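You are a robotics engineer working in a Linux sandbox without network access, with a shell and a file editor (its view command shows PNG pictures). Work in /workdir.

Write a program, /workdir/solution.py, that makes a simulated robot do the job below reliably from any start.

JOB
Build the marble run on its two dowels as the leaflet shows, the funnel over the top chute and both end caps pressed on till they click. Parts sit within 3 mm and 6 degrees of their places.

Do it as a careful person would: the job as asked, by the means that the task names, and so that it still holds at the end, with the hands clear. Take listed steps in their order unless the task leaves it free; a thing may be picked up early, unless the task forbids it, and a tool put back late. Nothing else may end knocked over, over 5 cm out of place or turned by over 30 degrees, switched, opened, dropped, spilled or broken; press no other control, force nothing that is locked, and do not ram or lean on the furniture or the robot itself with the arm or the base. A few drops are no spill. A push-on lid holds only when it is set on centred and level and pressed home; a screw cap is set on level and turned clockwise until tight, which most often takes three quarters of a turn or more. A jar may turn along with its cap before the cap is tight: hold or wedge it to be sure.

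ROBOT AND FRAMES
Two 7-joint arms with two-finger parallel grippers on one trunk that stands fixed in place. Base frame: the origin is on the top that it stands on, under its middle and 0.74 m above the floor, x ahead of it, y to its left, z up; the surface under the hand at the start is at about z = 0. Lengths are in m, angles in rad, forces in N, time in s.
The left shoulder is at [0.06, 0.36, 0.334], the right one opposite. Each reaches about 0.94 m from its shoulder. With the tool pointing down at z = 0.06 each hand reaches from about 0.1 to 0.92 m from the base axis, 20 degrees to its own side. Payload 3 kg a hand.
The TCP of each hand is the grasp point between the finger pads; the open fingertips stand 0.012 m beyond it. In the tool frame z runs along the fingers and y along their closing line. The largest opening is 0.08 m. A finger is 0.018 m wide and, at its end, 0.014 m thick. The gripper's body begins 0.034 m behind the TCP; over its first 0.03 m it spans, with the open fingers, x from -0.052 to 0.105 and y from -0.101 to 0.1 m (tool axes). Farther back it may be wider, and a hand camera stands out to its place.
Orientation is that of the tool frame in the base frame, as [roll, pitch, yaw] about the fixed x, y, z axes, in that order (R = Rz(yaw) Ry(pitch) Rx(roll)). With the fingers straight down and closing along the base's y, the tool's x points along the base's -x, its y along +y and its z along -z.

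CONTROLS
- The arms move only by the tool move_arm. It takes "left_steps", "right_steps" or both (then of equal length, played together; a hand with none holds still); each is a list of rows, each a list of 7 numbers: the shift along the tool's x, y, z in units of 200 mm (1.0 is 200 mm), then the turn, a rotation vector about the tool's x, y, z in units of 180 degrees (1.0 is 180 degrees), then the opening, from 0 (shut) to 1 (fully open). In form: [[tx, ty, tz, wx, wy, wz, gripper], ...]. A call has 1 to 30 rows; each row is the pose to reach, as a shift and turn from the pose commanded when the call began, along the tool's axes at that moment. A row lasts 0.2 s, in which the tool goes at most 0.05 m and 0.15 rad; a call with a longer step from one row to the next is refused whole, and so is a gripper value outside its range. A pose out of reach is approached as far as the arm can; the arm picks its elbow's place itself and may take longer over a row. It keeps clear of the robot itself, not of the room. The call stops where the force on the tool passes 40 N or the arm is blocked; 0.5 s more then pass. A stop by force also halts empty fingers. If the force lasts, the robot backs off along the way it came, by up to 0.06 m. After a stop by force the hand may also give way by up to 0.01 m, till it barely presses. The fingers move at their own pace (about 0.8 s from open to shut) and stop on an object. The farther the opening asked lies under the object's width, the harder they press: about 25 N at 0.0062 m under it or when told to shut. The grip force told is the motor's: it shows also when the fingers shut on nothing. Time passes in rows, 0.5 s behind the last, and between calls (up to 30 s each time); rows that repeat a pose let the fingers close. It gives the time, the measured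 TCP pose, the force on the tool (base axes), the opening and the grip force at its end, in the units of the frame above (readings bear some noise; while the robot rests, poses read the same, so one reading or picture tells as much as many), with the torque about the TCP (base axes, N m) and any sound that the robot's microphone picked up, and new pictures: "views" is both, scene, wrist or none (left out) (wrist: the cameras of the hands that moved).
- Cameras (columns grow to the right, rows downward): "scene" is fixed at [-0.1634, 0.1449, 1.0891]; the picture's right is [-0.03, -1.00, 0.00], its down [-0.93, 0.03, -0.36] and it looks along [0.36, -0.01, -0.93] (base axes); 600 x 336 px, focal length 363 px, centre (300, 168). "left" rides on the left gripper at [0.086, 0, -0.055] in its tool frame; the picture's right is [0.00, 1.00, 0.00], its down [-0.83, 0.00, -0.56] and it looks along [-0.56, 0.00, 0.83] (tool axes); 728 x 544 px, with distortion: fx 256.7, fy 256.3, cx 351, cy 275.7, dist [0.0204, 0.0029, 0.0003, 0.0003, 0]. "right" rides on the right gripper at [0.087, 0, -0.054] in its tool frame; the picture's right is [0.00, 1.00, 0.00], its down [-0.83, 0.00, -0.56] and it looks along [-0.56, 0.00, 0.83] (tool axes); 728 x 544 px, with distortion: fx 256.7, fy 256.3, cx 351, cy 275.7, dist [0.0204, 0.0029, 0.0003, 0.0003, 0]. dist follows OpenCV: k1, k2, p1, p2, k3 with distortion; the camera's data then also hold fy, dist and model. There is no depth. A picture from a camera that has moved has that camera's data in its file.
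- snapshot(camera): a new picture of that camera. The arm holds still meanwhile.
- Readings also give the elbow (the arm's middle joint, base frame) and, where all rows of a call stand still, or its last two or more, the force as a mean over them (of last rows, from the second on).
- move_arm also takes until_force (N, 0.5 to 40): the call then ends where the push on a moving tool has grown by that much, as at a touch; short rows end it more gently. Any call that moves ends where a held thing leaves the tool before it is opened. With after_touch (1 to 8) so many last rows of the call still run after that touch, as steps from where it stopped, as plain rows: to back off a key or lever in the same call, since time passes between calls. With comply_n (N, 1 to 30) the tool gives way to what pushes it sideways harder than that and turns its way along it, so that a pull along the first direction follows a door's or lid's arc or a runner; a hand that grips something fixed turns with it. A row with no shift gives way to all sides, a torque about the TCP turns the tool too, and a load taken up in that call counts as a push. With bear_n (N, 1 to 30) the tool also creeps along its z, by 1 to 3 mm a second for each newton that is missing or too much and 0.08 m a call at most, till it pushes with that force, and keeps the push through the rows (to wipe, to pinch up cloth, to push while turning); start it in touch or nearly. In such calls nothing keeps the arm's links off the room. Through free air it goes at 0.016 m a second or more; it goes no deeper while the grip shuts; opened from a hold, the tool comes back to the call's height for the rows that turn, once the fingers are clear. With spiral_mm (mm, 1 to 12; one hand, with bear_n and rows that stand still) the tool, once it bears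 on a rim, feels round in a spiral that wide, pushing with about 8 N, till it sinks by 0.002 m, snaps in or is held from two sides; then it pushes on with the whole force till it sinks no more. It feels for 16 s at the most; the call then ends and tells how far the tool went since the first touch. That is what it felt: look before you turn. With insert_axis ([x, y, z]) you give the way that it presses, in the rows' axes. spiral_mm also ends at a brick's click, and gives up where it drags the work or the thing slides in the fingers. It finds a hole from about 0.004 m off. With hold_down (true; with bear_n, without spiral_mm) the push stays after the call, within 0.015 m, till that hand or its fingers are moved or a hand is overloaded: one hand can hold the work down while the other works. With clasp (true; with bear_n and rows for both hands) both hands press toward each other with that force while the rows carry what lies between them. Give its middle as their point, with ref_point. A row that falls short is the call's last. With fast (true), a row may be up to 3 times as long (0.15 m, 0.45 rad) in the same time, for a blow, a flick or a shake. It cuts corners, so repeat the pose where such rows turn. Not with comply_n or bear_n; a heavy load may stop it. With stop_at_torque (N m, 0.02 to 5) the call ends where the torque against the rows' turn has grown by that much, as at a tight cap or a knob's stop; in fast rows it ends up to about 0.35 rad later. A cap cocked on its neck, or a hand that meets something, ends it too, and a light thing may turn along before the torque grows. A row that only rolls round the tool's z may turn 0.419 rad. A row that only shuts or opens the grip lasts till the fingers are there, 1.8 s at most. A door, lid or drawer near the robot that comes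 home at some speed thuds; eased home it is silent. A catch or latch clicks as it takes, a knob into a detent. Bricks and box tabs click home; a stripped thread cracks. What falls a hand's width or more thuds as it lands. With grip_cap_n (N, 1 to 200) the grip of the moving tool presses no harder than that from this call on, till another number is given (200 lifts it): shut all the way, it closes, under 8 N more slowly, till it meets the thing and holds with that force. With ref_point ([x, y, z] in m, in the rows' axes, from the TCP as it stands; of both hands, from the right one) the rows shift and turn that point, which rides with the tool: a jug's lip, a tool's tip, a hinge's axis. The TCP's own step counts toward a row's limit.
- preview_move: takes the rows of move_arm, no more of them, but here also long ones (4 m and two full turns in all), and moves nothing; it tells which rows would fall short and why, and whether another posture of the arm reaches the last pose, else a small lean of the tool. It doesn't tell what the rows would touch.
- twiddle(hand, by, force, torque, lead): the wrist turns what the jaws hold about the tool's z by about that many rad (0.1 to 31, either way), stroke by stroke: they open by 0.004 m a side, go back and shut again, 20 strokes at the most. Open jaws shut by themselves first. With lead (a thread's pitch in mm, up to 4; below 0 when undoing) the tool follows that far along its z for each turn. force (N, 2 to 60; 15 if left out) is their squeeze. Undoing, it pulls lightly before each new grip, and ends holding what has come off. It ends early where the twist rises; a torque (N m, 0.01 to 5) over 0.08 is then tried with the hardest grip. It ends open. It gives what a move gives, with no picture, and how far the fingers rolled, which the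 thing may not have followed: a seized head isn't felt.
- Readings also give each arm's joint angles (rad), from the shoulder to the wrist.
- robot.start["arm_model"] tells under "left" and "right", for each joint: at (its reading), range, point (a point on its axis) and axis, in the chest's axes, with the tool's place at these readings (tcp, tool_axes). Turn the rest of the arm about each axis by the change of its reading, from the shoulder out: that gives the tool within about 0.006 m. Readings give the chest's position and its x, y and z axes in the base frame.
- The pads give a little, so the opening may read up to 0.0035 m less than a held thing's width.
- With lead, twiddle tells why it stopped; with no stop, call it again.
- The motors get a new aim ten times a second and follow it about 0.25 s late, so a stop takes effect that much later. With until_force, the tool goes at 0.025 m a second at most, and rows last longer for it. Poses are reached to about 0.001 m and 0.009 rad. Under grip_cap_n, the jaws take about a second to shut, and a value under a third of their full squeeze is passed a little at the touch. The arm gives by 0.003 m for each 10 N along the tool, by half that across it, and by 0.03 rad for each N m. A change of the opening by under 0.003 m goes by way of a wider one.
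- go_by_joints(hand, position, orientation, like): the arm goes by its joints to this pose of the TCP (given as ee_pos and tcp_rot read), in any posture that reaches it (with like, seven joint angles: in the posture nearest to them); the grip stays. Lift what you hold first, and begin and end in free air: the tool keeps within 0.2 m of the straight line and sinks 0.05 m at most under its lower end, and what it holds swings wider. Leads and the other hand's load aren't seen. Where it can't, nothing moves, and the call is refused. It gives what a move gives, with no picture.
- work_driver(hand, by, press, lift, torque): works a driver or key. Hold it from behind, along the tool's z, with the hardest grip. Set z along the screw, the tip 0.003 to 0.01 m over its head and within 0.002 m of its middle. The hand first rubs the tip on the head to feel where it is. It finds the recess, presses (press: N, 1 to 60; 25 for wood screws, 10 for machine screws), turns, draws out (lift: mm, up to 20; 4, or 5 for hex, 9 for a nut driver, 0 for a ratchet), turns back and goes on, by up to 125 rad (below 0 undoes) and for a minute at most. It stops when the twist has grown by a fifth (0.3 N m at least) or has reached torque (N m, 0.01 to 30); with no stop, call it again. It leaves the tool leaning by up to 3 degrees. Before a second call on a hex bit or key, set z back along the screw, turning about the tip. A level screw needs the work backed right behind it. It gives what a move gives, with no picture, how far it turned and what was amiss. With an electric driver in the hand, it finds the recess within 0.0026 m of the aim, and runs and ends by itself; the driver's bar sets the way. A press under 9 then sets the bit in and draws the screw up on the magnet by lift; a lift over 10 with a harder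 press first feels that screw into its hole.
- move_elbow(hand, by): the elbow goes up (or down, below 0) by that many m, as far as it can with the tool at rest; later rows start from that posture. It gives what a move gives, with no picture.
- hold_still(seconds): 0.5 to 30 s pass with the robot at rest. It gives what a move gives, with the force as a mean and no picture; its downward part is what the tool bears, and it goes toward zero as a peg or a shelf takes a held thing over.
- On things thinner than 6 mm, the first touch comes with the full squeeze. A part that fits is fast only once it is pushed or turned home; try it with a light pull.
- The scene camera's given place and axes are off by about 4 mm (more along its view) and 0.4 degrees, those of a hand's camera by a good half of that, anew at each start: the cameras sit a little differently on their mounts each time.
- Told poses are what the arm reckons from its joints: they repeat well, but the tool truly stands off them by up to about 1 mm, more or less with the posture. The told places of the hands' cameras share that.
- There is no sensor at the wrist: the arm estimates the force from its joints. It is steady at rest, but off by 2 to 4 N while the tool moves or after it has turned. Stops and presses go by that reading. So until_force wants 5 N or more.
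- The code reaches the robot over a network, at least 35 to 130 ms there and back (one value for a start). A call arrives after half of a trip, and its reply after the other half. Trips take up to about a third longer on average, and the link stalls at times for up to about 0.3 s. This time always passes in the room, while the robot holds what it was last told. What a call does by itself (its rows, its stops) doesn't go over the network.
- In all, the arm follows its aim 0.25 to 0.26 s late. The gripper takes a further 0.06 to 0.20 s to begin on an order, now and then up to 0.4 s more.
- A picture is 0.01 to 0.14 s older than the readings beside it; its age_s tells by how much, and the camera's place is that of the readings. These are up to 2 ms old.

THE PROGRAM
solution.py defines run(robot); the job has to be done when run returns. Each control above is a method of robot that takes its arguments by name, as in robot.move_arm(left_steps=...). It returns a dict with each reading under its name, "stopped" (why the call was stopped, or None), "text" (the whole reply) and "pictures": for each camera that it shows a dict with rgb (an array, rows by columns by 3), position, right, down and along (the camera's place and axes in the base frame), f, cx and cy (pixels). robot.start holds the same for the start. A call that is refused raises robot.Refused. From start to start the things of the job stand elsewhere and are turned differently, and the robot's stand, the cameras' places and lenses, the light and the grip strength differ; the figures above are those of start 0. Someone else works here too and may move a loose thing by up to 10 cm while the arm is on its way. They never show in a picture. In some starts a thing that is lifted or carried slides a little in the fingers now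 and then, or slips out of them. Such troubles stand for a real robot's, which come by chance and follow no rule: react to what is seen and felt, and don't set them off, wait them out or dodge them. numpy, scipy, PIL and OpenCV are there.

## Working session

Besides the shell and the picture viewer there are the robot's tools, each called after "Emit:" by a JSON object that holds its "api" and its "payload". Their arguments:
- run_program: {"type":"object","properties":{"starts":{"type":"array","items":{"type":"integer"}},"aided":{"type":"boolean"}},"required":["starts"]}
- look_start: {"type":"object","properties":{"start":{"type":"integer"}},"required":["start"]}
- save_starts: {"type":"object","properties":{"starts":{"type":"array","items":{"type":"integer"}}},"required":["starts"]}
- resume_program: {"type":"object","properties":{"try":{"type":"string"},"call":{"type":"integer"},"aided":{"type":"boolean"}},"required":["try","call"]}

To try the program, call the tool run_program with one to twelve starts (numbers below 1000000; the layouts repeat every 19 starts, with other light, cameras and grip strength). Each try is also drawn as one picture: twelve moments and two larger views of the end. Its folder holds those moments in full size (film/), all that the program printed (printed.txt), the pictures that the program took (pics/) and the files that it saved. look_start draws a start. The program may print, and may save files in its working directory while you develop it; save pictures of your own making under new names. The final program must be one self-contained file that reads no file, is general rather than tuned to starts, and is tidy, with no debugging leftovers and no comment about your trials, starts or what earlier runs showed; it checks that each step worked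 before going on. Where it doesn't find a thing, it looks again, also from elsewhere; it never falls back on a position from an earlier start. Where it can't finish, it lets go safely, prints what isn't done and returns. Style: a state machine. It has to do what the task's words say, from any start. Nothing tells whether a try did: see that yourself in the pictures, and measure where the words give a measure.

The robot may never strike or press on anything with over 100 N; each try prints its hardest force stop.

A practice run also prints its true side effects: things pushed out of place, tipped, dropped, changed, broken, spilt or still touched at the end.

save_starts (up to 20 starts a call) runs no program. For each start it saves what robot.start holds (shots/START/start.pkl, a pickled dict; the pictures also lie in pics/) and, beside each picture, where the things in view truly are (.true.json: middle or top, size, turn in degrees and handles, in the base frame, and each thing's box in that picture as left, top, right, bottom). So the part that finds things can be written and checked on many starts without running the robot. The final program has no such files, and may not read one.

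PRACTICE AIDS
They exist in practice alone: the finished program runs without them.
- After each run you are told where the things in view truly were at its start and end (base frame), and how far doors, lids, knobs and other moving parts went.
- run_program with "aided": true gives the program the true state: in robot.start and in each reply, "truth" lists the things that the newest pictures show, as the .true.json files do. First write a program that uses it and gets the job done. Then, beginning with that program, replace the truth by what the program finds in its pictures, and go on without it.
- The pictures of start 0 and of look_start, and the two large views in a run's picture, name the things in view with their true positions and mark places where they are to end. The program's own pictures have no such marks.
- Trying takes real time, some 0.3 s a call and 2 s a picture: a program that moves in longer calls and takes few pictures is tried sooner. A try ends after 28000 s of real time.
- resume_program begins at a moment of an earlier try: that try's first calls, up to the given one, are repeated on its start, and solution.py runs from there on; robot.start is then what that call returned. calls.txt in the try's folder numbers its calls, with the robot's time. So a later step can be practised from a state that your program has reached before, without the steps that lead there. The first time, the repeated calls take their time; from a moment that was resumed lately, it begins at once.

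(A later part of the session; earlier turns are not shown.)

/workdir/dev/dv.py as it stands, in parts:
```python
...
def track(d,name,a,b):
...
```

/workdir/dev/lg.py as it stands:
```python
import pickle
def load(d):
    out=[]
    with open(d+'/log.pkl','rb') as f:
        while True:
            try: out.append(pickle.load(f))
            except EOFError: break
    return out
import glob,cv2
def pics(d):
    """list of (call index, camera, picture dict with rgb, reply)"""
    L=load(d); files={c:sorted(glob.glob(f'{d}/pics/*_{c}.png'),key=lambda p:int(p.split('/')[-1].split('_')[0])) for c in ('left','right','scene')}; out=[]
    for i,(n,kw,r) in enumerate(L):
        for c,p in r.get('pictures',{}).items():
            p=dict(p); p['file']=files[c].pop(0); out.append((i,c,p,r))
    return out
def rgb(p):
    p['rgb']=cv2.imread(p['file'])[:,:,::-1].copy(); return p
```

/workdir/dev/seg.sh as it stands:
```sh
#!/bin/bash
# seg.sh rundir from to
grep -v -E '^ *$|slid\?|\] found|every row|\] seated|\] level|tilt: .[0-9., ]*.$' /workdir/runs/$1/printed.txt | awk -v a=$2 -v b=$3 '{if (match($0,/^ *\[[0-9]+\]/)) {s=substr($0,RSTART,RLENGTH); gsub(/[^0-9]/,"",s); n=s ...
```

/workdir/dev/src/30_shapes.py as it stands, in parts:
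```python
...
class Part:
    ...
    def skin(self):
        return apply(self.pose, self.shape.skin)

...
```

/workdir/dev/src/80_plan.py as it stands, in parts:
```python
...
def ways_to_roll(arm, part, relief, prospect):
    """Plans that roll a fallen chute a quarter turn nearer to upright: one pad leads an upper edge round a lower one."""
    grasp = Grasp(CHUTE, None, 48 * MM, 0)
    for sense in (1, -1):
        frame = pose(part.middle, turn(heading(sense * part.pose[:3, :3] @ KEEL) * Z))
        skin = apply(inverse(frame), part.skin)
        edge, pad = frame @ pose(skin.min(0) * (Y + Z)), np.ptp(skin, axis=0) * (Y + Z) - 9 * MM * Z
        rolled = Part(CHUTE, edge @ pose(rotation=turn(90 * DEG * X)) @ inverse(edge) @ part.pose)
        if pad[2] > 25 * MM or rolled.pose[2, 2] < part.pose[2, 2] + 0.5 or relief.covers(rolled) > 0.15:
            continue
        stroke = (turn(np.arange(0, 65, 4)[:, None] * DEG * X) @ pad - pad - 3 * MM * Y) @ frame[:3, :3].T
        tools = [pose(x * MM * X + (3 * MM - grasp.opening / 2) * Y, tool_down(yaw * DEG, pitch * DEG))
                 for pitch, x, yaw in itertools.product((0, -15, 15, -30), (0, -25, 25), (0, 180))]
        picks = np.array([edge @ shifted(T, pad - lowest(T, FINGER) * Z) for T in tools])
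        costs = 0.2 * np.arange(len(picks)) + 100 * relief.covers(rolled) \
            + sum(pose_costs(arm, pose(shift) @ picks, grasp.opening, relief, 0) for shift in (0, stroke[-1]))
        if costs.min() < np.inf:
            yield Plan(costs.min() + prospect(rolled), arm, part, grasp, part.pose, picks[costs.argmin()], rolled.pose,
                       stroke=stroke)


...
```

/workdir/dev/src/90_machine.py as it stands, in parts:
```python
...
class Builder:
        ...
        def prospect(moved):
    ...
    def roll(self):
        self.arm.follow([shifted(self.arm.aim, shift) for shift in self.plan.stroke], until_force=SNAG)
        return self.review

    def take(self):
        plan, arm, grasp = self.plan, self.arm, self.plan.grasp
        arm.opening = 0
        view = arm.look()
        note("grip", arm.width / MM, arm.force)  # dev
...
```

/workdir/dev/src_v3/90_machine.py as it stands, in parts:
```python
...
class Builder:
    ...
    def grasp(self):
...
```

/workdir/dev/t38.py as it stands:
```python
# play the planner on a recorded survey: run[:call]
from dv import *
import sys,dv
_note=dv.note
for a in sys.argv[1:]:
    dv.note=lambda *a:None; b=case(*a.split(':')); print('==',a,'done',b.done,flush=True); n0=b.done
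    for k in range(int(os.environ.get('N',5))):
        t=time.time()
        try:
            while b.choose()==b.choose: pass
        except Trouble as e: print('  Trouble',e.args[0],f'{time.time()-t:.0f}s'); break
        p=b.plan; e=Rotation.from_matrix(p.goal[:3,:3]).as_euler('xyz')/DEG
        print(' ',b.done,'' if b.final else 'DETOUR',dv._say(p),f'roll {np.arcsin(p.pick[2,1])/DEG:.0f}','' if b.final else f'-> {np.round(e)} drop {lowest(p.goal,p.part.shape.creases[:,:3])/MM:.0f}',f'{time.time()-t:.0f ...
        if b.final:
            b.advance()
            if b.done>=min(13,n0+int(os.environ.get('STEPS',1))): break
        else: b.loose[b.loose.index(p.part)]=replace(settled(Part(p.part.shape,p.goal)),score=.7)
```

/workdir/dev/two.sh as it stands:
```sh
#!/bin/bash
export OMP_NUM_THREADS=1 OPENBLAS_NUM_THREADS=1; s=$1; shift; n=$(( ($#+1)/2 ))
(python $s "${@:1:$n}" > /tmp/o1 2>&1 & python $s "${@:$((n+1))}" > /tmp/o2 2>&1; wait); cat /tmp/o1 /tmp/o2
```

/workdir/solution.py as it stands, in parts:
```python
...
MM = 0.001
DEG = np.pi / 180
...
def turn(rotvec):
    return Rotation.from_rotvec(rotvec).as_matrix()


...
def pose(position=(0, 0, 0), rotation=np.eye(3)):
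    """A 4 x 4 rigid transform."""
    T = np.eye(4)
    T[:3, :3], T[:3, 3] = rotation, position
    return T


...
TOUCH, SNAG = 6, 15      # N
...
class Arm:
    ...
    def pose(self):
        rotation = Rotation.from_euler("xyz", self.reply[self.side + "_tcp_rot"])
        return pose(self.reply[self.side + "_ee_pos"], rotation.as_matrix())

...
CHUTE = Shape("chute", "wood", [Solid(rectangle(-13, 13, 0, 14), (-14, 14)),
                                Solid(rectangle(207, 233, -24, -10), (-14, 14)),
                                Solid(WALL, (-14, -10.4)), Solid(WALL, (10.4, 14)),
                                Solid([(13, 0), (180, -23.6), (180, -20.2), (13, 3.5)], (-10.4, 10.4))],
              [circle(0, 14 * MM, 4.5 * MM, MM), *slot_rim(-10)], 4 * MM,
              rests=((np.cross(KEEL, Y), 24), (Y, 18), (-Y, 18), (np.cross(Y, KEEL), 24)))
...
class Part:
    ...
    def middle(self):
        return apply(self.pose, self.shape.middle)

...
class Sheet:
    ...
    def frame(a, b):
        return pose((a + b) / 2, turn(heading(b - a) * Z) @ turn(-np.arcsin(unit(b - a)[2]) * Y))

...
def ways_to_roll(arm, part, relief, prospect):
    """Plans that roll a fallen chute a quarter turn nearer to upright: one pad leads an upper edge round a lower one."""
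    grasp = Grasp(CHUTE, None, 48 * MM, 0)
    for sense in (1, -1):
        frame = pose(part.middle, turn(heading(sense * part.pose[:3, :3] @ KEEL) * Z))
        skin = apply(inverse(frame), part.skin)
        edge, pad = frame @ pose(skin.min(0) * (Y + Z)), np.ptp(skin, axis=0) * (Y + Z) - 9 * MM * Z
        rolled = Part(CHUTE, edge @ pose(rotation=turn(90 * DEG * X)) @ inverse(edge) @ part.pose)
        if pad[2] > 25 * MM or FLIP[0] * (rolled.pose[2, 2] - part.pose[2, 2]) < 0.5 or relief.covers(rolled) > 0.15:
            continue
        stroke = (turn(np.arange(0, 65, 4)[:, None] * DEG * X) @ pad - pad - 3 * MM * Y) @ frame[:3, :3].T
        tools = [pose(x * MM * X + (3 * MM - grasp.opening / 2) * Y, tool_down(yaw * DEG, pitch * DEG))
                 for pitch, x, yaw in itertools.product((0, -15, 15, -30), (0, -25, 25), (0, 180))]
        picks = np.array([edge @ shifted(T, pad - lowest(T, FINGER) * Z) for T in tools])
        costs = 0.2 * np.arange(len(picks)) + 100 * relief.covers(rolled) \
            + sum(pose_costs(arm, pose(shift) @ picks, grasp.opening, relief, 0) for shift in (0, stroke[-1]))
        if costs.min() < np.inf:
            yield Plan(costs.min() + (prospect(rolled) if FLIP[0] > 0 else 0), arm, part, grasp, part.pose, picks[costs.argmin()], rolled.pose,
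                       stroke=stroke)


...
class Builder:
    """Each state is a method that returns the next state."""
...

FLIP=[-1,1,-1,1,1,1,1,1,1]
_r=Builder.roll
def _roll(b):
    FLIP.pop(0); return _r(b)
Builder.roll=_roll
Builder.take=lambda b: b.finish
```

Emit:
{"api": "resume_program", "payload": {"try": "031_start84", "call": 277, "aided": true}}

```text
start 84: the program ran to its end; ended at 1175 s after 75 calls; force stops 0; side effects: none; picture: runs/032_start84/film.png
truly, at the start (base frame, m): catch cup middle [0.177, 0.131, 0.009], turned -32.0 degrees; short spacer middle [0.485, -0.088, 0.012], turned 13.0 degrees; medium spacer middle [0.148, -0.212, 0.024], turned -123.0 degrees; marble chute middle [0.338, 0.4, 0.013], turned 8.0 degrees; short spacer middle [0.205, -0.052, 0.012], turned -103.0 degrees; long spacer middle [0.49, -0.016, 0.036], turned 157.0 degrees; marble chute middle [0.346, 0.271, 0.034], turned 179.0 degrees; short spacer middle [0.246, 0.104, 0.012], turned -100.0 degrees; long spacer middle [0.534, -0.242, 0.036], turned -4.0 degrees; marble chute middle [0.345, 0.223, 0.034], turned 179.0 degrees; marble funnel middle [0.136, -0.072, 0.014], turned -74.0 degrees; red end cap middle [0.463, 0.127, 0.007], turned -6.0 degrees; red end cap middle [0.16, 0.076, 0.007], turned 177.0 degrees; marble run leaflet middle [0.629, 0.045, 0.133], turned -90.0 degrees; marble run base middle [0.365, 0.045, 0.123], turned -90.0 degrees; chute rest middle [0.346, 0.271, 0.022], turned -91.0 degrees
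truly, at the end (base frame, m): catch cup middle [0.358, -0.041, 0.023], turned 99.0 degrees; short spacer middle [0.332, 0.149, 0.092], turned 40.0 degrees; medium spacer middle [0.332, 0.149, 0.042], turned -91.0 degrees; marble chute middle [0.338, 0.4, 0.013], turned 8.0 degrees; long spacer middle [0.362, -0.069, 0.092], turned 150.0 degrees; marble chute middle [0.347, 0.04, 0.064], turned -82.0 degrees; short spacer middle [0.272, 0.112, 0.012], turned -106.0 degrees; long spacer middle [0.534, -0.242, 0.036], turned -4.0 degrees; marble chute middle [0.171, -0.119, 0.014], turned 81.0 degrees; marble funnel middle [0.136, -0.072, 0.014], turned -74.0 degrees; red end cap middle [0.452, 0.12, 0.007], turned 1.0 degrees; red end cap middle [0.16, 0.076, 0.007], turned 177.0 degrees
```

```bash
cd /workdir/dev; W=190 ./seg.sh 032_start84 0 1000 | head -40; python -c "
from dv import *
track('032_start84','chute',32,39)" | cut -c1-200
```

```text
[26] STEP 6 DETOUR right chute cost 9.3 w48 pick [ 165 -144   34] yaw 257 pitch -30 grasp [ 86 -21  11] yaw 84 pitch -99 to [ 131 -137   -1] yaw 260 pitch -25
[36] close chute [ 180.3 -121.8   13.4] [-90.8  -0.4  84.3] sc 0.89 <err [ 0.3  0.2 -0.6] y84 t90> [0.  0.4 0.2]
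[38] at pick [-0.5  0.3  0.2] 54.00
[40] set down chute [ 171.  -121.8   10.6] [-176.6    4.7   75.6] sc 0.34 <err [ 0.  -2.8 -3.4] y81 t90>
[64] STEP 6  left chute cost 5.2 w28 pick [308 395  21] yaw 188 pitch -23 grasp [80  0  9] yaw 180 pitch -30 to [352  10 137] yaw 278 pitch -30
[70] close chute [338.  399.6  12.8] [-0.6 -7.3  8.2] sc 0.68 <err [ 0.  -0.4 -0.2] y8 t7> [-0.8  0.5 -0.6]
[72] at pick [-0.2  0.   0.5] 34.00
The marble run is built.
real 349 cpu 127
32 1025.3 [ 359.1 -143.8  340.1] [1.9, 1.3, -1.7] w 0.074 0.1 ([347.0, 40.0, 64.0], -82.0, 0, [-121.3, 141.2, 274.8]) 
33 1028.1 [ 164.5 -144.6  340.5] [-0.6, 0.2, -1.5] w 0.074 0.1 ([180.0, -122.0, 14.0], 84.0, 90, [-183.8, -9.2, 271.1]) 
36 1032.6 [ 164.2 -145.1  100.1] [-1.8, 0.7, -0.9] w 0.074 0.1 ([180.0, -122.0, 14.0], 84.0, 90, [-65.5, -10.2, 61.7]) 
37 1034.5 [ 164.5 -144.3   63.9] [-0.9, 0.3, -0.4] w 0.054 0.1 ([180.0, -122.0, 14.0], 84.0, 90, [-46.7, -10.2, 30.7]) 
38 1037.0 [ 164.1 -143.8   33.8] [0.5, 0.3, -0.3] w 0.054 0.1 ([180.0, -122.0, 14.0], 84.0, 90, [-31.3, -10.7, 4.8]) 
39 1041.0 [ 131.9 -137.1   43.7] [0.4, 0.2, 0.9] w 0.054 0.1 ([171.0, -119.0, 14.0], 81.0, 90, [-37.6, -34.2, 12.7]) 
```

```bash
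cd /workdir/dev; cat >> ../solution.py <<'E'
_c=Builder.choose
def _choose(b):
    ch=[p for p in b.loose if p.shape is CHUTE]
    if len(ch)>1: b.loose.remove(max(ch,key=lambda p:p.middle[1]))
    return _c(b)
Builder.choose=_choose
Builder.fetch_early=lambda b:None
E
```

```text
(no output)
```

Emit:
{"api": "resume_program", "payload": {"try": "030_start84", "call": 321, "aided": true}}

```text
start 84: the program ran to its end; ended at 1207 s after 37 calls; force stops 0; side effects: none; picture: runs/033_start84/film.png
truly, at the start (base frame, m): catch cup middle [0.177, 0.131, 0.009], turned -32.0 degrees; short spacer middle [0.485, -0.088, 0.012], turned 13.0 degrees; medium spacer middle [0.148, -0.212, 0.024], turned -123.0 degrees; marble chute middle [0.338, 0.4, 0.013], turned 8.0 degrees; short spacer middle [0.205, -0.052, 0.012], turned -103.0 degrees; long spacer middle [0.49, -0.016, 0.036], turned 157.0 degrees; marble chute middle [0.346, 0.271, 0.034], turned 179.0 degrees; short spacer middle [0.246, 0.104, 0.012], turned -100.0 degrees; long spacer middle [0.534, -0.242, 0.036], turned -4.0 degrees; marble chute middle [0.345, 0.223, 0.034], turned 179.0 degrees; marble funnel middle [0.136, -0.072, 0.014], turned -74.0 degrees; red end cap middle [0.463, 0.127, 0.007], turned -6.0 degrees; red end cap middle [0.16, 0.076, 0.007], turned 177.0 degrees; marble run leaflet middle [0.629, 0.045, 0.133], turned -90.0 degrees; marble run base middle [0.365, 0.045, 0.123], turned -90.0 degrees; chute rest middle [0.346, 0.271, 0.022], turned -91.0 degrees
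truly, at the end (base frame, m): catch cup middle [0.361, -0.041, 0.023], turned 94.0 degrees; short spacer middle [0.347, 0.151, 0.092], turned 41.0 degrees; medium spacer middle [0.347, 0.151, 0.042], turned -94.0 degrees; marble chute middle [0.338, 0.4, 0.013], turned 8.0 degrees; long spacer middle [0.363, -0.068, 0.092], turned 146.0 degrees; marble chute middle [0.355, 0.042, 0.064], turned -86.0 degrees; short spacer middle [0.272, 0.112, 0.012], turned -106.0 degrees; long spacer middle [0.534, -0.242, 0.036], turned -4.0 degrees; marble chute middle [0.102, 0.129, 0.014], turned 100.0 degrees; marble funnel middle [0.143, -0.066, 0.015], turned -103.0 degrees; red end cap middle [0.437, 0.105, 0.007], turned 98.0 degrees; red end cap middle [0.16, 0.076, 0.007], turned 177.0 degrees
```

```bash
cd /workdir/dev; W=190 ./seg.sh 033_start84 0 1000 | grep -v "at pick" | head -40
```

```text
[26] STEP 6 DETOUR left chute cost 118.8 w20 pick [103 146  22] yaw 91 pitch -28 grasp [127 -10  -6] yaw 270 pitch 51 to [217  38  24] yaw 82 pitch -28
[32] close chute [102.  130.2  12.5] [-87.    0.6  99.7] sc 0.87 <err [-0.   1.2 -1.5] y100 t90> [-0.1  1.5  0.3]
The marble run is built.
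real 211 cpu 96
```

```bash
cd /workdir/dev; sed -i 's/^Builder.take=lambda b: b.finish/_t=Builder.take\nBuilder.take=lambda b: b.finish if b.final else _t(b)/' ../solution.py
```

```text
(no output)
```

Emit:
{"api": "resume_program", "payload": {"try": "030_start84", "call": 321, "aided": true}}

```text
start 84: the program ran to its end; ended at 1450 s after 106 calls; force stops 0; side effects: none; picture: runs/034_start84/film.png
truly, at the start (base frame, m): catch cup middle [0.177, 0.131, 0.009], turned -32.0 degrees; short spacer middle [0.485, -0.088, 0.012], turned 13.0 degrees; medium spacer middle [0.148, -0.212, 0.024], turned -123.0 degrees; marble chute middle [0.338, 0.4, 0.013], turned 8.0 degrees; short spacer middle [0.205, -0.052, 0.012], turned -103.0 degrees; long spacer middle [0.49, -0.016, 0.036], turned 157.0 degrees; marble chute middle [0.346, 0.271, 0.034], turned 179.0 degrees; short spacer middle [0.246, 0.104, 0.012], turned -100.0 degrees; long spacer middle [0.534, -0.242, 0.036], turned -4.0 degrees; marble chute middle [0.345, 0.223, 0.034], turned 179.0 degrees; marble funnel middle [0.136, -0.072, 0.014], turned -74.0 degrees; red end cap middle [0.463, 0.127, 0.007], turned -6.0 degrees; red end cap middle [0.16, 0.076, 0.007], turned 177.0 degrees; marble run leaflet middle [0.629, 0.045, 0.133], turned -90.0 degrees; marble run base middle [0.365, 0.045, 0.123], turned -90.0 degrees; chute rest middle [0.346, 0.271, 0.022], turned -91.0 degrees
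truly, at the end (base frame, m): catch cup middle [0.361, -0.041, 0.023], turned 94.0 degrees; short spacer middle [0.347, 0.151, 0.092], turned 41.0 degrees; marble chute middle [0.338, 0.4, 0.013], turned 8.0 degrees; short spacer middle [0.364, -0.068, 0.03], turned -83.0 degrees; long spacer middle [0.363, -0.068, 0.092], turned 146.0 degrees; marble chute middle [0.355, 0.042, 0.064], turned -86.0 degrees; short spacer middle [0.272, 0.112, 0.012], turned -106.0 degrees; long spacer middle [0.534, -0.242, 0.036], turned -4.0 degrees; marble chute middle [0.233, 0.02, 0.013], turned 88.0 degrees; marble funnel middle [0.143, -0.066, 0.015], turned -103.0 degrees; red end cap middle [0.437, 0.105, 0.007], turned 98.0 degrees; red end cap middle [0.16, 0.076, 0.007], turned 177.0 degrees
```

```bash
cd /workdir/dev; W=170 ./seg.sh 034_start84 0 1000 | grep -E "STEP|Trouble|set down|stopped" | head -40
```

```text
[27] STEP 6 DETOUR left chute cost 126.2 w20 pick [103 146  21] yaw 91 pitch -28 grasp [127 -10  -6] yaw 270 pitch 51 to [217  38  24] yaw 82 pitch -28
[43] set down chute [212.6  21.2  13.3] [-89.2   1.   90. ] sc 0.88 <err [ 0.6  1.2 -0.7] y90 t90>
[43] STEP 6 DETOUR right chute cost 5.1 w48 pick [205  47  36] yaw 263 pitch -30 grasp [136 -23   6] yaw 96 pitch -90 to [167  52  -3] yaw 264 pitch -24
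[58] set down chute [186.8  25.7   9.9] [-179.7    6.6   86.3] sc 0.27 <err [-17.2   4.7  -4.1] y94 t90>
[82] STEP 6 DETOUR left chute cost 8.0 w48 pick [216  -4  31] yaw 87 pitch -0 grasp [ 84 -17 -12] yaw 276 pitch 68 to [248  -6  -1] yaw 89 pitch -1
[91] set down chute [233.8  20.8  12. ] [ 0.1 -7.  88. ] sc 0.70 <err [ 0.8  0.8 -1. ] y88 t7>
[91] STEP 6  right chute cost 5.1 w28 pick [232 -28  19] yaw 268 pitch -13 grasp [62  0 11] yaw 180 pitch -20 to [359  -7 139] yaw 274 pitch -20
```

```bash
cd /workdir/dev; cp src/80_plan.py /tmp/80_push.py; cp src/90_machine.py /tmp/90_push.py; python3 - <<'E'
def sub(f,a,b):
    s=open(f).read(); assert s.count(a)==1,(f,a,s.count(a)); open(f,'w').write(s.replace(a,b,1))
S,P,M,R='src/30_shapes.py','src/80_plan.py','src/90_machine.py','src/70_room.py'
sub(P,'np.ptp(skin, axis=0) * (Y + Z) - 9 * MM * Z','np.ptp(skin[:, 2]) * Z + 4 * MM * Y')
sub(P,'pad[2] > 25 * MM','pad[2] > 34 * MM')
sub(P,'(turn(np.arange(0, 65, 4)[:, None] * DEG * X) @ pad - pad - 3 * MM * Y) @ frame[:3, :3].T','np.vstack([turn(np.arange(0, 61, 3)[:, None] * DEG * X) @ pad - pad] + [[0, -0.04, -0.005]]) @ frame[:3, :3].T')
sub(P,'(3 * MM - grasp.opening / 2) * Y','grasp.opening / 2 * Y')
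sub(M,'for shift in self.plan.stroke], until_force=SNAG)','for shift in [0] * 6 + list(self.plan.stroke)], bear_n=5)')
E
cat > flip.sh <<'F'
./build.sh; python3 - <<'E'
s=open('/workdir/solution.py').read()
s=s.replace('rolled.pose[2, 2] < part.pose[2, 2] + 0.5','FLIP[0] * (rolled.pose[2, 2] - part.pose[2, 2]) < 0.5').replace('costs.min() + prospect(rolled)','costs.min() + (prospect(rolled) if FLIP[0] > 0 else 0)')
s+='''
FLIP=[-1,1,-1,1,1,1,1,1,1]
_r=Builder.roll
def _roll(b):
    FLIP.pop(0); return _r(b)
Builder.roll=_roll
_t=Builder.take
Builder.take=lambda b: b.finish if b.final else _t(b)
_c=Builder.choose
def _choose(b):
    ch=[p for p in b.loose if p.shape is CHUTE]
    if len(ch)>1: b.loose.remove(max(ch,key=lambda p:p.middle[1]))
    return _c(b)
Builder.choose=_choose
Builder.fetch_early=lambda b:None
'''
open('/workdir/solution.py','w').write(s)
E
F
sh flip.sh
```

```text
built
```

Emit:
{"api": "resume_program", "payload": {"try": "034_start84", "call": 364, "aided": true}}

```text
start 84: the program ran to its end; ended at 1718 s after 135 calls; force stops 0; side effects: none; picture: runs/035_start84/film.png
truly, at the start (base frame, m): catch cup middle [0.177, 0.131, 0.009], turned -32.0 degrees; short spacer middle [0.485, -0.088, 0.012], turned 13.0 degrees; medium spacer middle [0.148, -0.212, 0.024], turned -123.0 degrees; marble chute middle [0.338, 0.4, 0.013], turned 8.0 degrees; short spacer middle [0.205, -0.052, 0.012], turned -103.0 degrees; long spacer middle [0.49, -0.016, 0.036], turned 157.0 degrees; marble chute middle [0.346, 0.271, 0.034], turned 179.0 degrees; short spacer middle [0.246, 0.104, 0.012], turned -100.0 degrees; long spacer middle [0.534, -0.242, 0.036], turned -4.0 degrees; marble chute middle [0.345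, 0.223, 0.034], turned 179.0 degrees; marble funnel middle [0.136, -0.072, 0.014], turned -74.0 degrees; red end cap middle [0.463, 0.127, 0.007], turned -6.0 degrees; red end cap middle [0.16, 0.076, 0.007], turned 177.0 degrees; marble run leaflet middle [0.629, 0.045, 0.133], turned -90.0 degrees; marble run base middle [0.365, 0.045, 0.123], turned -90.0 degrees; chute rest middle [0.346, 0.271, 0.022], turned -91.0 degrees
truly, at the end (base frame, m): catch cup middle [0.361, -0.041, 0.023], turned 94.0 degrees; short spacer middle [0.347, 0.151, 0.092], turned 41.0 degrees; medium spacer middle [0.347, 0.151, 0.042], turned -94.0 degrees; marble chute middle [0.338, 0.4, 0.013], turned 8.0 degrees; short spacer middle [0.364, -0.068, 0.03], turned -83.0 degrees; long spacer middle [0.363, -0.068, 0.092], turned 146.0 degrees; marble chute middle [0.355, 0.042, 0.064], turned -86.0 degrees; short spacer middle [0.272, 0.112, 0.012], turned -106.0 degrees; long spacer middle [0.534, -0.242, 0.036], turned -4.0 degrees; marble chute middle [0.227, 0.023, 0.013], turned 94.0 degrees; marble funnel middle [0.143, -0.066, 0.015], turned -103.0 degrees; red end cap middle [0.437, 0.105, 0.007], turned 98.0 degrees; red end cap middle [0.16, 0.076, 0.007], turned 177.0 degrees
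```

```bash
cd /workdir/dev; W=170 ./seg.sh 035_start84 0 1000 | grep -E "STEP|Trouble|set down|stopped|at pick" | head -40
```

```text
[27] STEP 6 DETOUR right chute cost 7.8 w48 pick [230  -7  40] yaw 263 pitch -0 grasp [ 83 -27 -19] yaw 94 pitch -69 to [159   2  29] yaw 262 pitch 1
  [35] move_arm stopped in row 10 (right hand): TOUCH
[36] at pick [0.3 0.3 0.6] 53.20
[38] set down chute [195.9  21.6  10.2] [-179.5    7.2   84.8] sc 0.66 <err [-0.1 -0.4  0.2] y85 t173>
[38] STEP 6 DETOUR right chute cost 41.2 w48 pick [182  48  38] yaw 265 pitch -15 grasp [131 -17 -32] yaw 0 pitch 172 to [250  42  30] yaw 207 pitch -56
[46] at pick [-0.1  0.   0.3] 53.20
[48] set down chute [211.2  19.7  14.4] [-90.3  -0.6  95.3] sc 0.80 <err [ 0.2 -0.3  0.4] y95 t90>
[48] STEP 6 DETOUR left chute cost 6.8 w48 pick [231  -6  44] yaw 88 pitch -15 grasp [ 83 -30 -19] yaw 268 pitch 63 to [155  -4  30] yaw 43 pitch -47
[60] at pick [ 0.3 -0.1  0.8] 53.80
[62] set down chute [194.6  22.   10. ] [-175.3    7.1   91.4] sc 0.60 <err [-0.4  1.  -0. ] y91 t173>
[62] STEP 6 DETOUR right chute cost 48.3 w48 pick [179  47  39] yaw 271 pitch -30 grasp [131 -18 -33] yaw 1 pitch 157 to [250  48  29] yaw 219 pitch -63
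[75] at pick [-0.2  0.1 -0.4] 53.20
[77] set down chute [230.8  29.5  13.1] [-92.3   3.  100.7] sc 0.58 <err [19.8  8.5 -0.9] y101 t90>
[77] STEP 6 DETOUR right chute cost 90.1 w32 pick [231  63  15] yaw 250 pitch 12 grasp [142  -4  -9] yaw 83 pitch -75 to [200 184  20] yaw 239 pitch 13
  [84] move_arm stopped in row 3 (right hand): TOUCH
  [85] move_arm stopped in row 2 (right hand): TOUCH
Trouble: the hand met something on its way to the chute
[111] STEP 6 DETOUR left chute cost 18.6 w48 pick [194  20  40] yaw 94 pitch -0 grasp [112 -26  16] yaw 280 pitch 65 to [265  25  30] yaw 87 pitch 5
[118] at pick [ 0.3 -0.   0.1] 53.80
[120] set down chute [227.3  23.5  12.5] [-1.2 -6.9 94.3] sc 0.63 <err [ 0.3  0.5 -0.5] y94 t7>
[120] STEP 6  right chute cost 3.2 w28 pick [228  16  19] yaw 274 pitch -13 grasp [103   0   5] yaw 180 pitch -20 to [356  34 133] yaw 274 pitch -20
[132] at pick [-0.6 -0.3  0.1] 34.00
```

```bash
cd /workdir/dev; python3 - <<'E'
def sub(f,a,b):
    s=open(f).read(); assert s.count(a)==1,(f,a,s.count(a)); open(f,'w').write(s.replace(a,b,1))
S,P,M,R='src/30_shapes.py','src/80_plan.py','src/90_machine.py','src/70_room.py'
sub(P,'''        stroke = np.vstack([turn(np.arange(0, 61, 3)[:, None] * DEG * X) @ pad - pad] + [[0, -0.04, -0.005]]) @ frame[:3, :3].T
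''','''        arc = turn(np.arange(-18, 61, 3).clip(0)[:, None] * DEG * X) @ pad - pad
        stroke = np.vstack([arc, arc[-1] - 14 * MM * Y + 5 * MM * Z]) @ frame[:3, :3].T
''')
sub(P,'one pad leads an upper edge round a lower one.','a fingertip bears on an edge and draws it over.')
sub(P,'''"""Plans that roll a fallen chute a quarter turn nearer to upright: a fingertip bears on an edge and draws it over."""''','''"""Plans that bring a fallen chute a quarter turn nearer to upright: a fingertip draws its upper edge over."""''')
sub(M,'''for shift in [0] * 6 + list(self.plan.stroke)], bear_n=5)
        return self.review
''','''for shift in self.plan.stroke], bear_n=5)
        return self.recover
''')
sub(M,'''        return self.review

    def review(self):
        """Rise from a part on the table and see how it has come to rest."""
        plan, arm = self.plan, self.arm
''','')
E
./build.sh; sed -n '/^def ways_to_roll/,/^def cheapest/p' src/80_plan.py
```

```text
built
def ways_to_roll(arm, part, relief, prospect):
    """Plans that bring a fallen chute a quarter turn nearer to upright: a fingertip draws its upper edge over."""
    grasp = Grasp(CHUTE, None, 48 * MM, 0)
    for sense in (1, -1):
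        frame = pose(part.middle, turn(heading(sense * part.pose[:3, :3] @ KEEL) * Z))
        skin = apply(inverse(frame), part.skin)
        edge, pad = frame @ pose(skin.min(0) * (Y + Z)), np.ptp(skin[:, 2]) * Z + 4 * MM * Y
        rolled = Part(CHUTE, edge @ pose(rotation=turn(90 * DEG * X)) @ inverse(edge) @ part.pose)
        if pad[2] > 34 * MM or rolled.pose[2, 2] < part.pose[2, 2] + 0.5 or relief.covers(rolled) > 0.15:
            continue
        arc = turn(np.arange(-18, 61, 3).clip(0)[:, None] * DEG * X) @ pad - pad
        stroke = np.vstack([arc, arc[-1] - 14 * MM * Y + 5 * MM * Z]) @ frame[:3, :3].T
        tools = [pose(x * MM * X + grasp.opening / 2 * Y, tool_down(yaw * DEG, pitch * DEG))
                 for pitch, x, yaw in itertools.product((0, -15, 15, -30), (0, -25, 25), (0, 180))]
        picks = np.array([edge @ shifted(T, pad - lowest(T, FINGER) * Z) for T in tools])
        costs = 0.2 * np.arange(len(picks)) + 100 * relief.covers(rolled) \
            + sum(pose_costs(arm, pose(shift) @ picks, grasp.opening, relief, 0) for shift in (0, stroke[-1]))
        if costs.min() < np.inf:
            yield Plan(costs.min() + prospect(rolled), arm, part, grasp, part.pose, picks[costs.argmin()], rolled.pose,
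                       stroke=stroke)


def cheapest(plans):
```

Emit:
{"api": "resume_program", "payload": {"try": "029_start85", "call": 399, "aided": true}}

```text
start 85: the program ran to its end; ended at 1747 s after 185 calls; force stops 0; side effects: none; picture: runs/036_start85/film.png
truly, at the start (base frame, m): catch cup middle [0.174, 0.211, 0.009], turned 110.0 degrees; short spacer middle [0.227, -0.012, 0.012], turned 146.0 degrees; medium spacer middle [0.236, -0.215, 0.024], turned 132.0 degrees; marble chute middle [0.307, 0.433, 0.013], turned 173.0 degrees; short spacer middle [0.44, 0.01, 0.012], turned 119.0 degrees; long spacer middle [0.431, 0.072, 0.036], turned 166.0 degrees; marble chute middle [0.3, 0.324, 0.034], turned 176.0 degrees; short spacer middle [0.108, -0.084, 0.012], turned 168.0 degrees; long spacer middle [0.334, -0.213, 0.036], turned 28.0 degrees; marble chute middle [0.297, 0.276, 0.034], turned 176.0 degrees; marble funnel middle [0.228, -0.131, 0.023], turned -168.0 degrees; red end cap middle [0.171, 0.058, 0.007], turned 137.0 degrees; red end cap middle [0.158, 0.131, 0.007], turned -22.0 degrees; marble run leaflet middle [0.579, 0.095, 0.133], turned -90.0 degrees; chute rest middle [0.3, 0.324, 0.022], turned -94.0 degrees; marble run base middle [0.315, 0.095, 0.123], turned -90.0 degrees
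truly, at the end (base frame, m): catch cup middle [0.305, -0.006, 0.023], turned -2.0 degrees; medium spacer middle [0.269, 0.182, 0.042], turned -12.0 degrees; marble chute middle [0.289, 0.074, 0.188], turned -79.0 degrees; long spacer middle [0.269, 0.183, 0.154], turned 25.0 degrees; marble chute middle [0.29, 0.075, 0.064], turned -79.0 degrees; short spacer middle [0.311, -0.033, 0.154], turned -149.0 degrees; long spacer middle [0.311, -0.034, 0.092], turned 49.0 degrees; marble chute middle [0.29, 0.074, 0.126], turned 101.0 degrees; marble funnel middle [0.275, 0.152, 0.222], turned -79.0 degrees; red end cap middle [0.311, -0.034, 0.189], turned -161.0 degrees; red end cap middle [0.269, 0.182, 0.245], turned 49.0 degrees
```

```bash
cd /workdir/dev; W=170 ./seg.sh 036_start85 0 1000 | grep -E "STEP|Trouble|set down|stopped|built|Not done" | head -40; ls ../runs | grep -E "^02[6-8]"; tail -3 ../runs/027_start93/calls.txt;  W=170 ./seg.sh 027_start93 0 1000 | grep -E "STEP|Trouble|set down|stopped|built|Not done" | head -8
```

```text
[26] STEP 9 DETOUR right chute cost 44.8 w48 pick [137 -81  48] yaw 274 pitch -15 grasp [138 -25  17] yaw 157 pitch -34 to [216 -75  31] yaw 218 pitch -56
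[68] STEP 9  right chute cost 10.1 w28 pick [173 -86  20] yaw 95 pitch 5 grasp [128   0   0] yaw 0 pitch 12 to [293  57 190] yaw 281 pitch 12
[98] STEP 10  right funnel cost 4.4 w20 pick [ 258 -126   25] yaw 223 pitch -10 grasp [ 0  0 21] yaw 30 pitch -10 to [269 182 225] yaw 311 pitch -10
[117] STEP 11  right end cap cost 2.6 w28 pick [158 131  15] yaw 210 pitch -7 grasp [ 0  0 15] yaw 0 pitch -7 to [269 182 251] yaw 281 pitch -7
[147] STEP 12  left end cap cost 4.6 w28 pick [162  55  16] yaw 50 pitch -14 grasp [ 0  0 15] yaw 0 pitch -14 to [310 -34 197] yaw 101 pitch -14
  [169] move_arm stopped in row 3 (left hand): TOUCH
  [170] move_arm stopped in row 2 (left hand): TOUCH
The marble run is built.
026_start85
027_start93
028_start100
658 2286.8 s move_arm
659 2290.8 s move_arm
660 2293.8 s go_by_joints
[26] STEP 10 DETOUR left funnel cost 23.9 w36 pick [386 262  21] yaw 60 pitch -0 grasp [ 0  0 15] yaw 151 pitch -12 to [232 109  36] yaw 102 pitch -15
  [36] move_arm stopped in row 8 (left hand): the held thing left the tool
Trouble: stopped in row 8 (left hand): the held thing left the tool
[64] STEP 10 DETOUR left funnel cost 64.7 w44 pick [408 250  34] yaw 240 pitch -25 grasp [21 -1  6] yaw 27 pitch 135 to [213 -61  32] yaw 59 pitch -28
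Trouble: the funnel sits awry in the fingers
[110] STEP 10 DETOUR left funnel cost 51.1 w24 pick [211 -39  17] yaw 90 pitch -0 grasp [ 0  0 15] yaw 337 pitch 163 to [213 -44  17] yaw 112 pitch -3
[129] set down funnel [212.4 -80.4  20.3] [180.   -0.1 -89.4] sc 0.47 <err [0.4 0.6 1.3] y-89 t180>
[129] STEP 10 DETOUR left funnel cost 49.9 w24 pick [212 -50  24] yaw 100 pitch -25 grasp [ 0  0 15] yaw 351 pitch 155 to [213 -44  17] yaw 99 pitch -10
```

```bash
cd /workdir/dev; W=150 ./seg.sh 027_start93 129 1000 | grep -E "STEP|Trouble|set down|stopped|built|Not done|close" | head -12; grep "found funnel" ../runs/027_start93/printed.txt | cut -c1-120 | head; N=4 ./two.sh t38.py 027_start93:26 027_start93:64 027_start93:110  028_start100:27 | cut -c1-190
```

```text
[129] set down funnel [212.4 -80.4  20.3] [180.   -0.1 -89.4] sc 0.47 <err [0.4 0.6 1.3] y-89 t180>
[129] STEP 10 DETOUR left funnel cost 49.9 w24 pick [212 -50  24] yaw 100 pitch -25 grasp [ 0  0 15] yaw 351 pitch 155 to [213 -44  17] yaw 99 pitch -
[135] close funnel [212.9 -81.3  19.4] [179.9  -0.1 -89.5] sc 0.61 <err [ 0.9 -0.3  0.4] y-89 t180> [ 0.4 -0.9 -0.9]
  [142] move_arm stopped in row 12 (left hand): TOUCH
[145] set down funnel [210.3 -74.6  21.3] [-173.8  -15.2  -92. ] sc 0.59 <err [ 0.3 -0.6  0.3] y-92 t164>
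[145] STEP 10 DETOUR left funnel cost 50.5 w24 pick [211 -44  17] yaw 110 pitch -0 grasp [ 0  0 15] yaw 339 pitch 164 to [213 -44  17] yaw 110 pitch -
[150] close funnel [210.1 -74.5  21.2] [-173.7  -15.   -92.1] sc 0.58 <err [ 0.1 -0.5  0.2] y-92 t164> [-0.2  0.1 -0.1]
[159] set down funnel [212.6 -79.3  20.4] [-180.    -0.   -90.5] sc 0.47 <err [-0.4  0.7  1.4] y-91 t180>
[159] STEP 10 DETOUR left funnel cost 49.3 w20 pick [213 -48  24] yaw 100 pitch -25 grasp [ 0  0 15] yaw 350 pitch 155 to [213 -44  17] yaw 100 pitch 
[164] close funnel [213.1 -79.8  20. ] [179.9  -0.  -90.6] sc 0.62 <err [0.1 0.2 1. ] y-91 t180> [ 0.5 -0.5 -0.4]
  [171] move_arm stopped in row 13 (left hand): TOUCH
[174] set down funnel [213.  -80.7  21. ] [-180.    -0.2  -90.8] sc 0.49 <err [-0.   1.3  2. ] y-91 t180>
[26] found funnel [380.5 231.9  16.7] [ -62.4   12.1 -106.8] sc 0.51 <err [ 0.5 -0.1 -0.3] y-107 t63>
[64] found funnel [407.2 265.1  26.8] [-167.8  -25.7   87.5] sc 0.52 <err [ 0.2 -0.9 -1.2] y88 t152>
[110] found funnel [199.1 -67.4  21.3] [-172.4  -15.  -114. ] sc 0.57 <err [ 0.1 -0.4  0.3] y-113 t164>
== 027_start93:26 done 10
  10 DETOUR left funnel cost 21.4 w36 pick [386 262  21] yaw 60 pitch -0 grasp [ 0  0 15] yaw 151 pitch -12 to [232 109  42] yaw 102 pitch -15 roll 0 -> [-27.  15. -52.] drop 20 73s
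  10  right funnel cost 2.5 w20 pick [231 106  24] yaw 315 pitch 4 grasp [ 0  0 21] yaw 0 pitch -10 to [365 155 225] yaw 270 pitch -10 roll -0  0s
== 027_start93:64 done 10
  10 DETOUR right funnel cost 69.3 w20 pick [410 228  32] yaw 300 pitch -32 grasp [ 0  0 -2] yaw 330 pitch 120 to [204  92  24] yaw 327 pitch 13 roll -3 -> [-110.  -37.   75.] drop 5 48s
  10 DETOUR right funnel cost 27.5 w20 pick [199  90  16] yaw 155 pitch -0 grasp [ 2 -6 -2] yaw 105 pitch -90 to [244 -63  48] yaw 279 pitch -67 roll 5 -> [-25.   6. 175.] drop 44 23s
  10  left funnel cost 3.3 w20 pick [242 -74  24] yaw 165 pitch 4 grasp [ 0  0 21] yaw 345 pitch -10 to [365 155 225] yaw 255 pitch -10 roll 4  0s
== 027_start93:110 done 10
  10 DETOUR left funnel cost 63.6 w20 pick [211 -34  33] yaw 97 pitch -43 grasp [ 0  0 -2] yaw 330 pitch 120 to [241  19  24] yaw 147 pitch 13 roll -1 -> [-110.  -37. -105.] drop 5 43s
  10 DETOUR right funnel cost 35.3 w52 pick [260 -31  24] yaw 320 pitch -12 grasp [43  1 33] yaw 110 pitch -101 to [238 -20  72] yaw 278 pitch -76 roll 0 -> [-25.   7. 175.] drop 44 73s
  10  right funnel cost 3.3 w20 pick [282 -14  24] yaw 180 pitch 4 grasp [ 0  0 21] yaw 0 pitch -10 to [365 155 225] yaw 270 pitch -10 roll -0  0s
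== 028_start100:27 done 10
  10 DETOUR left funnel cost 27.0 w20 pick [ 226 -132   15] yaw 33 pitch -0 grasp [ 2  6 -2] yaw 255 pitch -90 to [ 213 -120   49] yaw 126 pitch -67 roll -3 -> [  25.    6. -130.] drop 44 21
  10  left funnel cost 3.1 w20 pick [ 203 -114   24] yaw 196 pitch 2 grasp [ 0  0 21] yaw 330 pitch -10 to [365 105 224] yaw 240 pitch -10 roll 7  0s
```

Emit:
{"api": "resume_program", "payload": {"try": "027_start93", "call": 433, "aided": true}}

```text
start 93: the program ran to its end; ended at 3276 s after 500 calls; force stops 0; side effects: none; picture: runs/037_start93/film.png
truly, at the start (base frame, m): catch cup middle [0.489, 0.106, 0.009], turned -9.0 degrees; short spacer middle [0.458, -0.076, 0.012], turned -157.0 degrees; medium spacer middle [0.46, 0.057, 0.024], turned -177.0 degrees; marble chute middle [0.326, 0.364, 0.034], turned -176.0 degrees; short spacer middle [0.195, -0.226, 0.016], turned -21.0 degrees; long spacer middle [0.507, -0.246, 0.036], turned 8.0 degrees; marble chute middle [0.329, 0.316, 0.034], turned -176.0 degrees; short spacer middle [0.289, -0.221, 0.016], turned 30.0 degrees; long spacer middle [0.267, 0.132, 0.036], turned 115.0 degrees; marble chute middle [0.333, 0.268, 0.034], turned -176.0 degrees; marble funnel middle [0.219, -0.031, 0.014], turned -80.0 degrees; red end cap middle [0.468, 0.001, 0.007], turned -46.0 degrees; red end cap middle [0.275, -0.111, 0.007], turned 1.0 degrees; marble run leaflet middle [0.626, 0.045, 0.133], turned -90.0 degrees; marble run base middle [0.365, 0.045, 0.123], turned -90.0 degrees; spacer rack middle [0.322, -0.203, 0.015], turned -86.0 degrees
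truly, at the end (base frame, m): catch cup middle [0.364, -0.037, 0.023], turned 125.0 degrees; short spacer middle [0.364, 0.155, 0.092], turned -127.0 degrees; medium spacer middle [0.364, 0.155, 0.042], turned -162.0 degrees; marble chute middle [0.365, 0.045, 0.126], turned 90.0 degrees; short spacer middle [0.365, -0.065, 0.154], turned 2.0 degrees; long spacer middle [0.364, 0.156, 0.154], turned -91.0 degrees; marble chute middle [0.364, 0.045, 0.064], turned -90.0 degrees; short spacer middle [0.364, -0.065, 0.03], turned 42.0 degrees; long spacer middle [0.365, -0.064, 0.092], turned 95.0 degrees; marble chute middle [0.365, 0.045, 0.188], turned -90.0 degrees; marble funnel middle [0.295, 0.061, 0.02], turned -74.0 degrees; red end cap middle [0.468, 0.001, 0.007], turned -46.0 degrees; red end cap middle [0.275, -0.111, 0.007], turned 1.0 degrees
```

Emit:
{"api": "resume_program", "payload": {"try": "024_start100", "call": 419, "aided": true}}

```text
start 100: the program ran to its end; ended at 3254 s after 556 calls; force stops 0; side effects: none; picture: runs/038_start100/film.png
truly, at the start (base frame, m): catch cup middle [0.173, -0.153, 0.009], turned 109.0 degrees; medium spacer middle [0.271, -0.102, 0.024], turned 92.0 degrees; marble chute middle [0.397, 0.377, 0.013], turned -180.0 degrees; short spacer middle [0.567, -0.247, 0.012], turned 20.0 degrees; long spacer middle [0.445, -0.148, 0.036], turned 18.0 degrees; marble chute middle [0.365, 0.235, 0.034], turned -180.0 degrees; short spacer middle [0.478, -0.304, 0.012], turned 81.0 degrees; long spacer middle [0.488, -0.072, 0.036], turned -86.0 degrees; marble chute middle [0.365, 0.187, 0.034], turned -180.0 degrees; marble funnel middle [0.265, -0.223, 0.023], turned -96.0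 degrees; red end cap middle [0.258, 0.032, 0.007], turned -73.0 degrees; red end cap middle [0.187, -0.025, 0.007], turned 167.0 degrees; marble run leaflet middle [0.621, 0.007, 0.133], turned -90.0 degrees; chute rest middle [0.365, 0.235, 0.022], turned -90.0 degrees; marble run base middle [0.365, -0.005, 0.123], turned -90.0 degrees; spacer rack middle [0.365, -0.235, 0.015], turned -90.0 degrees
truly, at the end (base frame, m): marble chute middle [0.363, -0.003, 0.126], turned 89.0 degrees; short spacer middle [0.361, -0.113, 0.154], turned 43.0 degrees; long spacer middle [0.366, 0.107, 0.154], turned 41.0 degrees; marble chute middle [0.363, -0.002, 0.064], turned -91.0 degrees; long spacer middle [0.36, -0.113, 0.092], turned -102.0 degrees; marble chute middle [0.363, -0.003, 0.188], turned -91.0 degrees; marble funnel middle [0.365, 0.076, 0.222], turned -91.0 degrees; red end cap middle [0.365, 0.107, 0.243], turned 6.0 degrees; red end cap middle [0.361, -0.113, 0.191], turned -104.0 degrees
```

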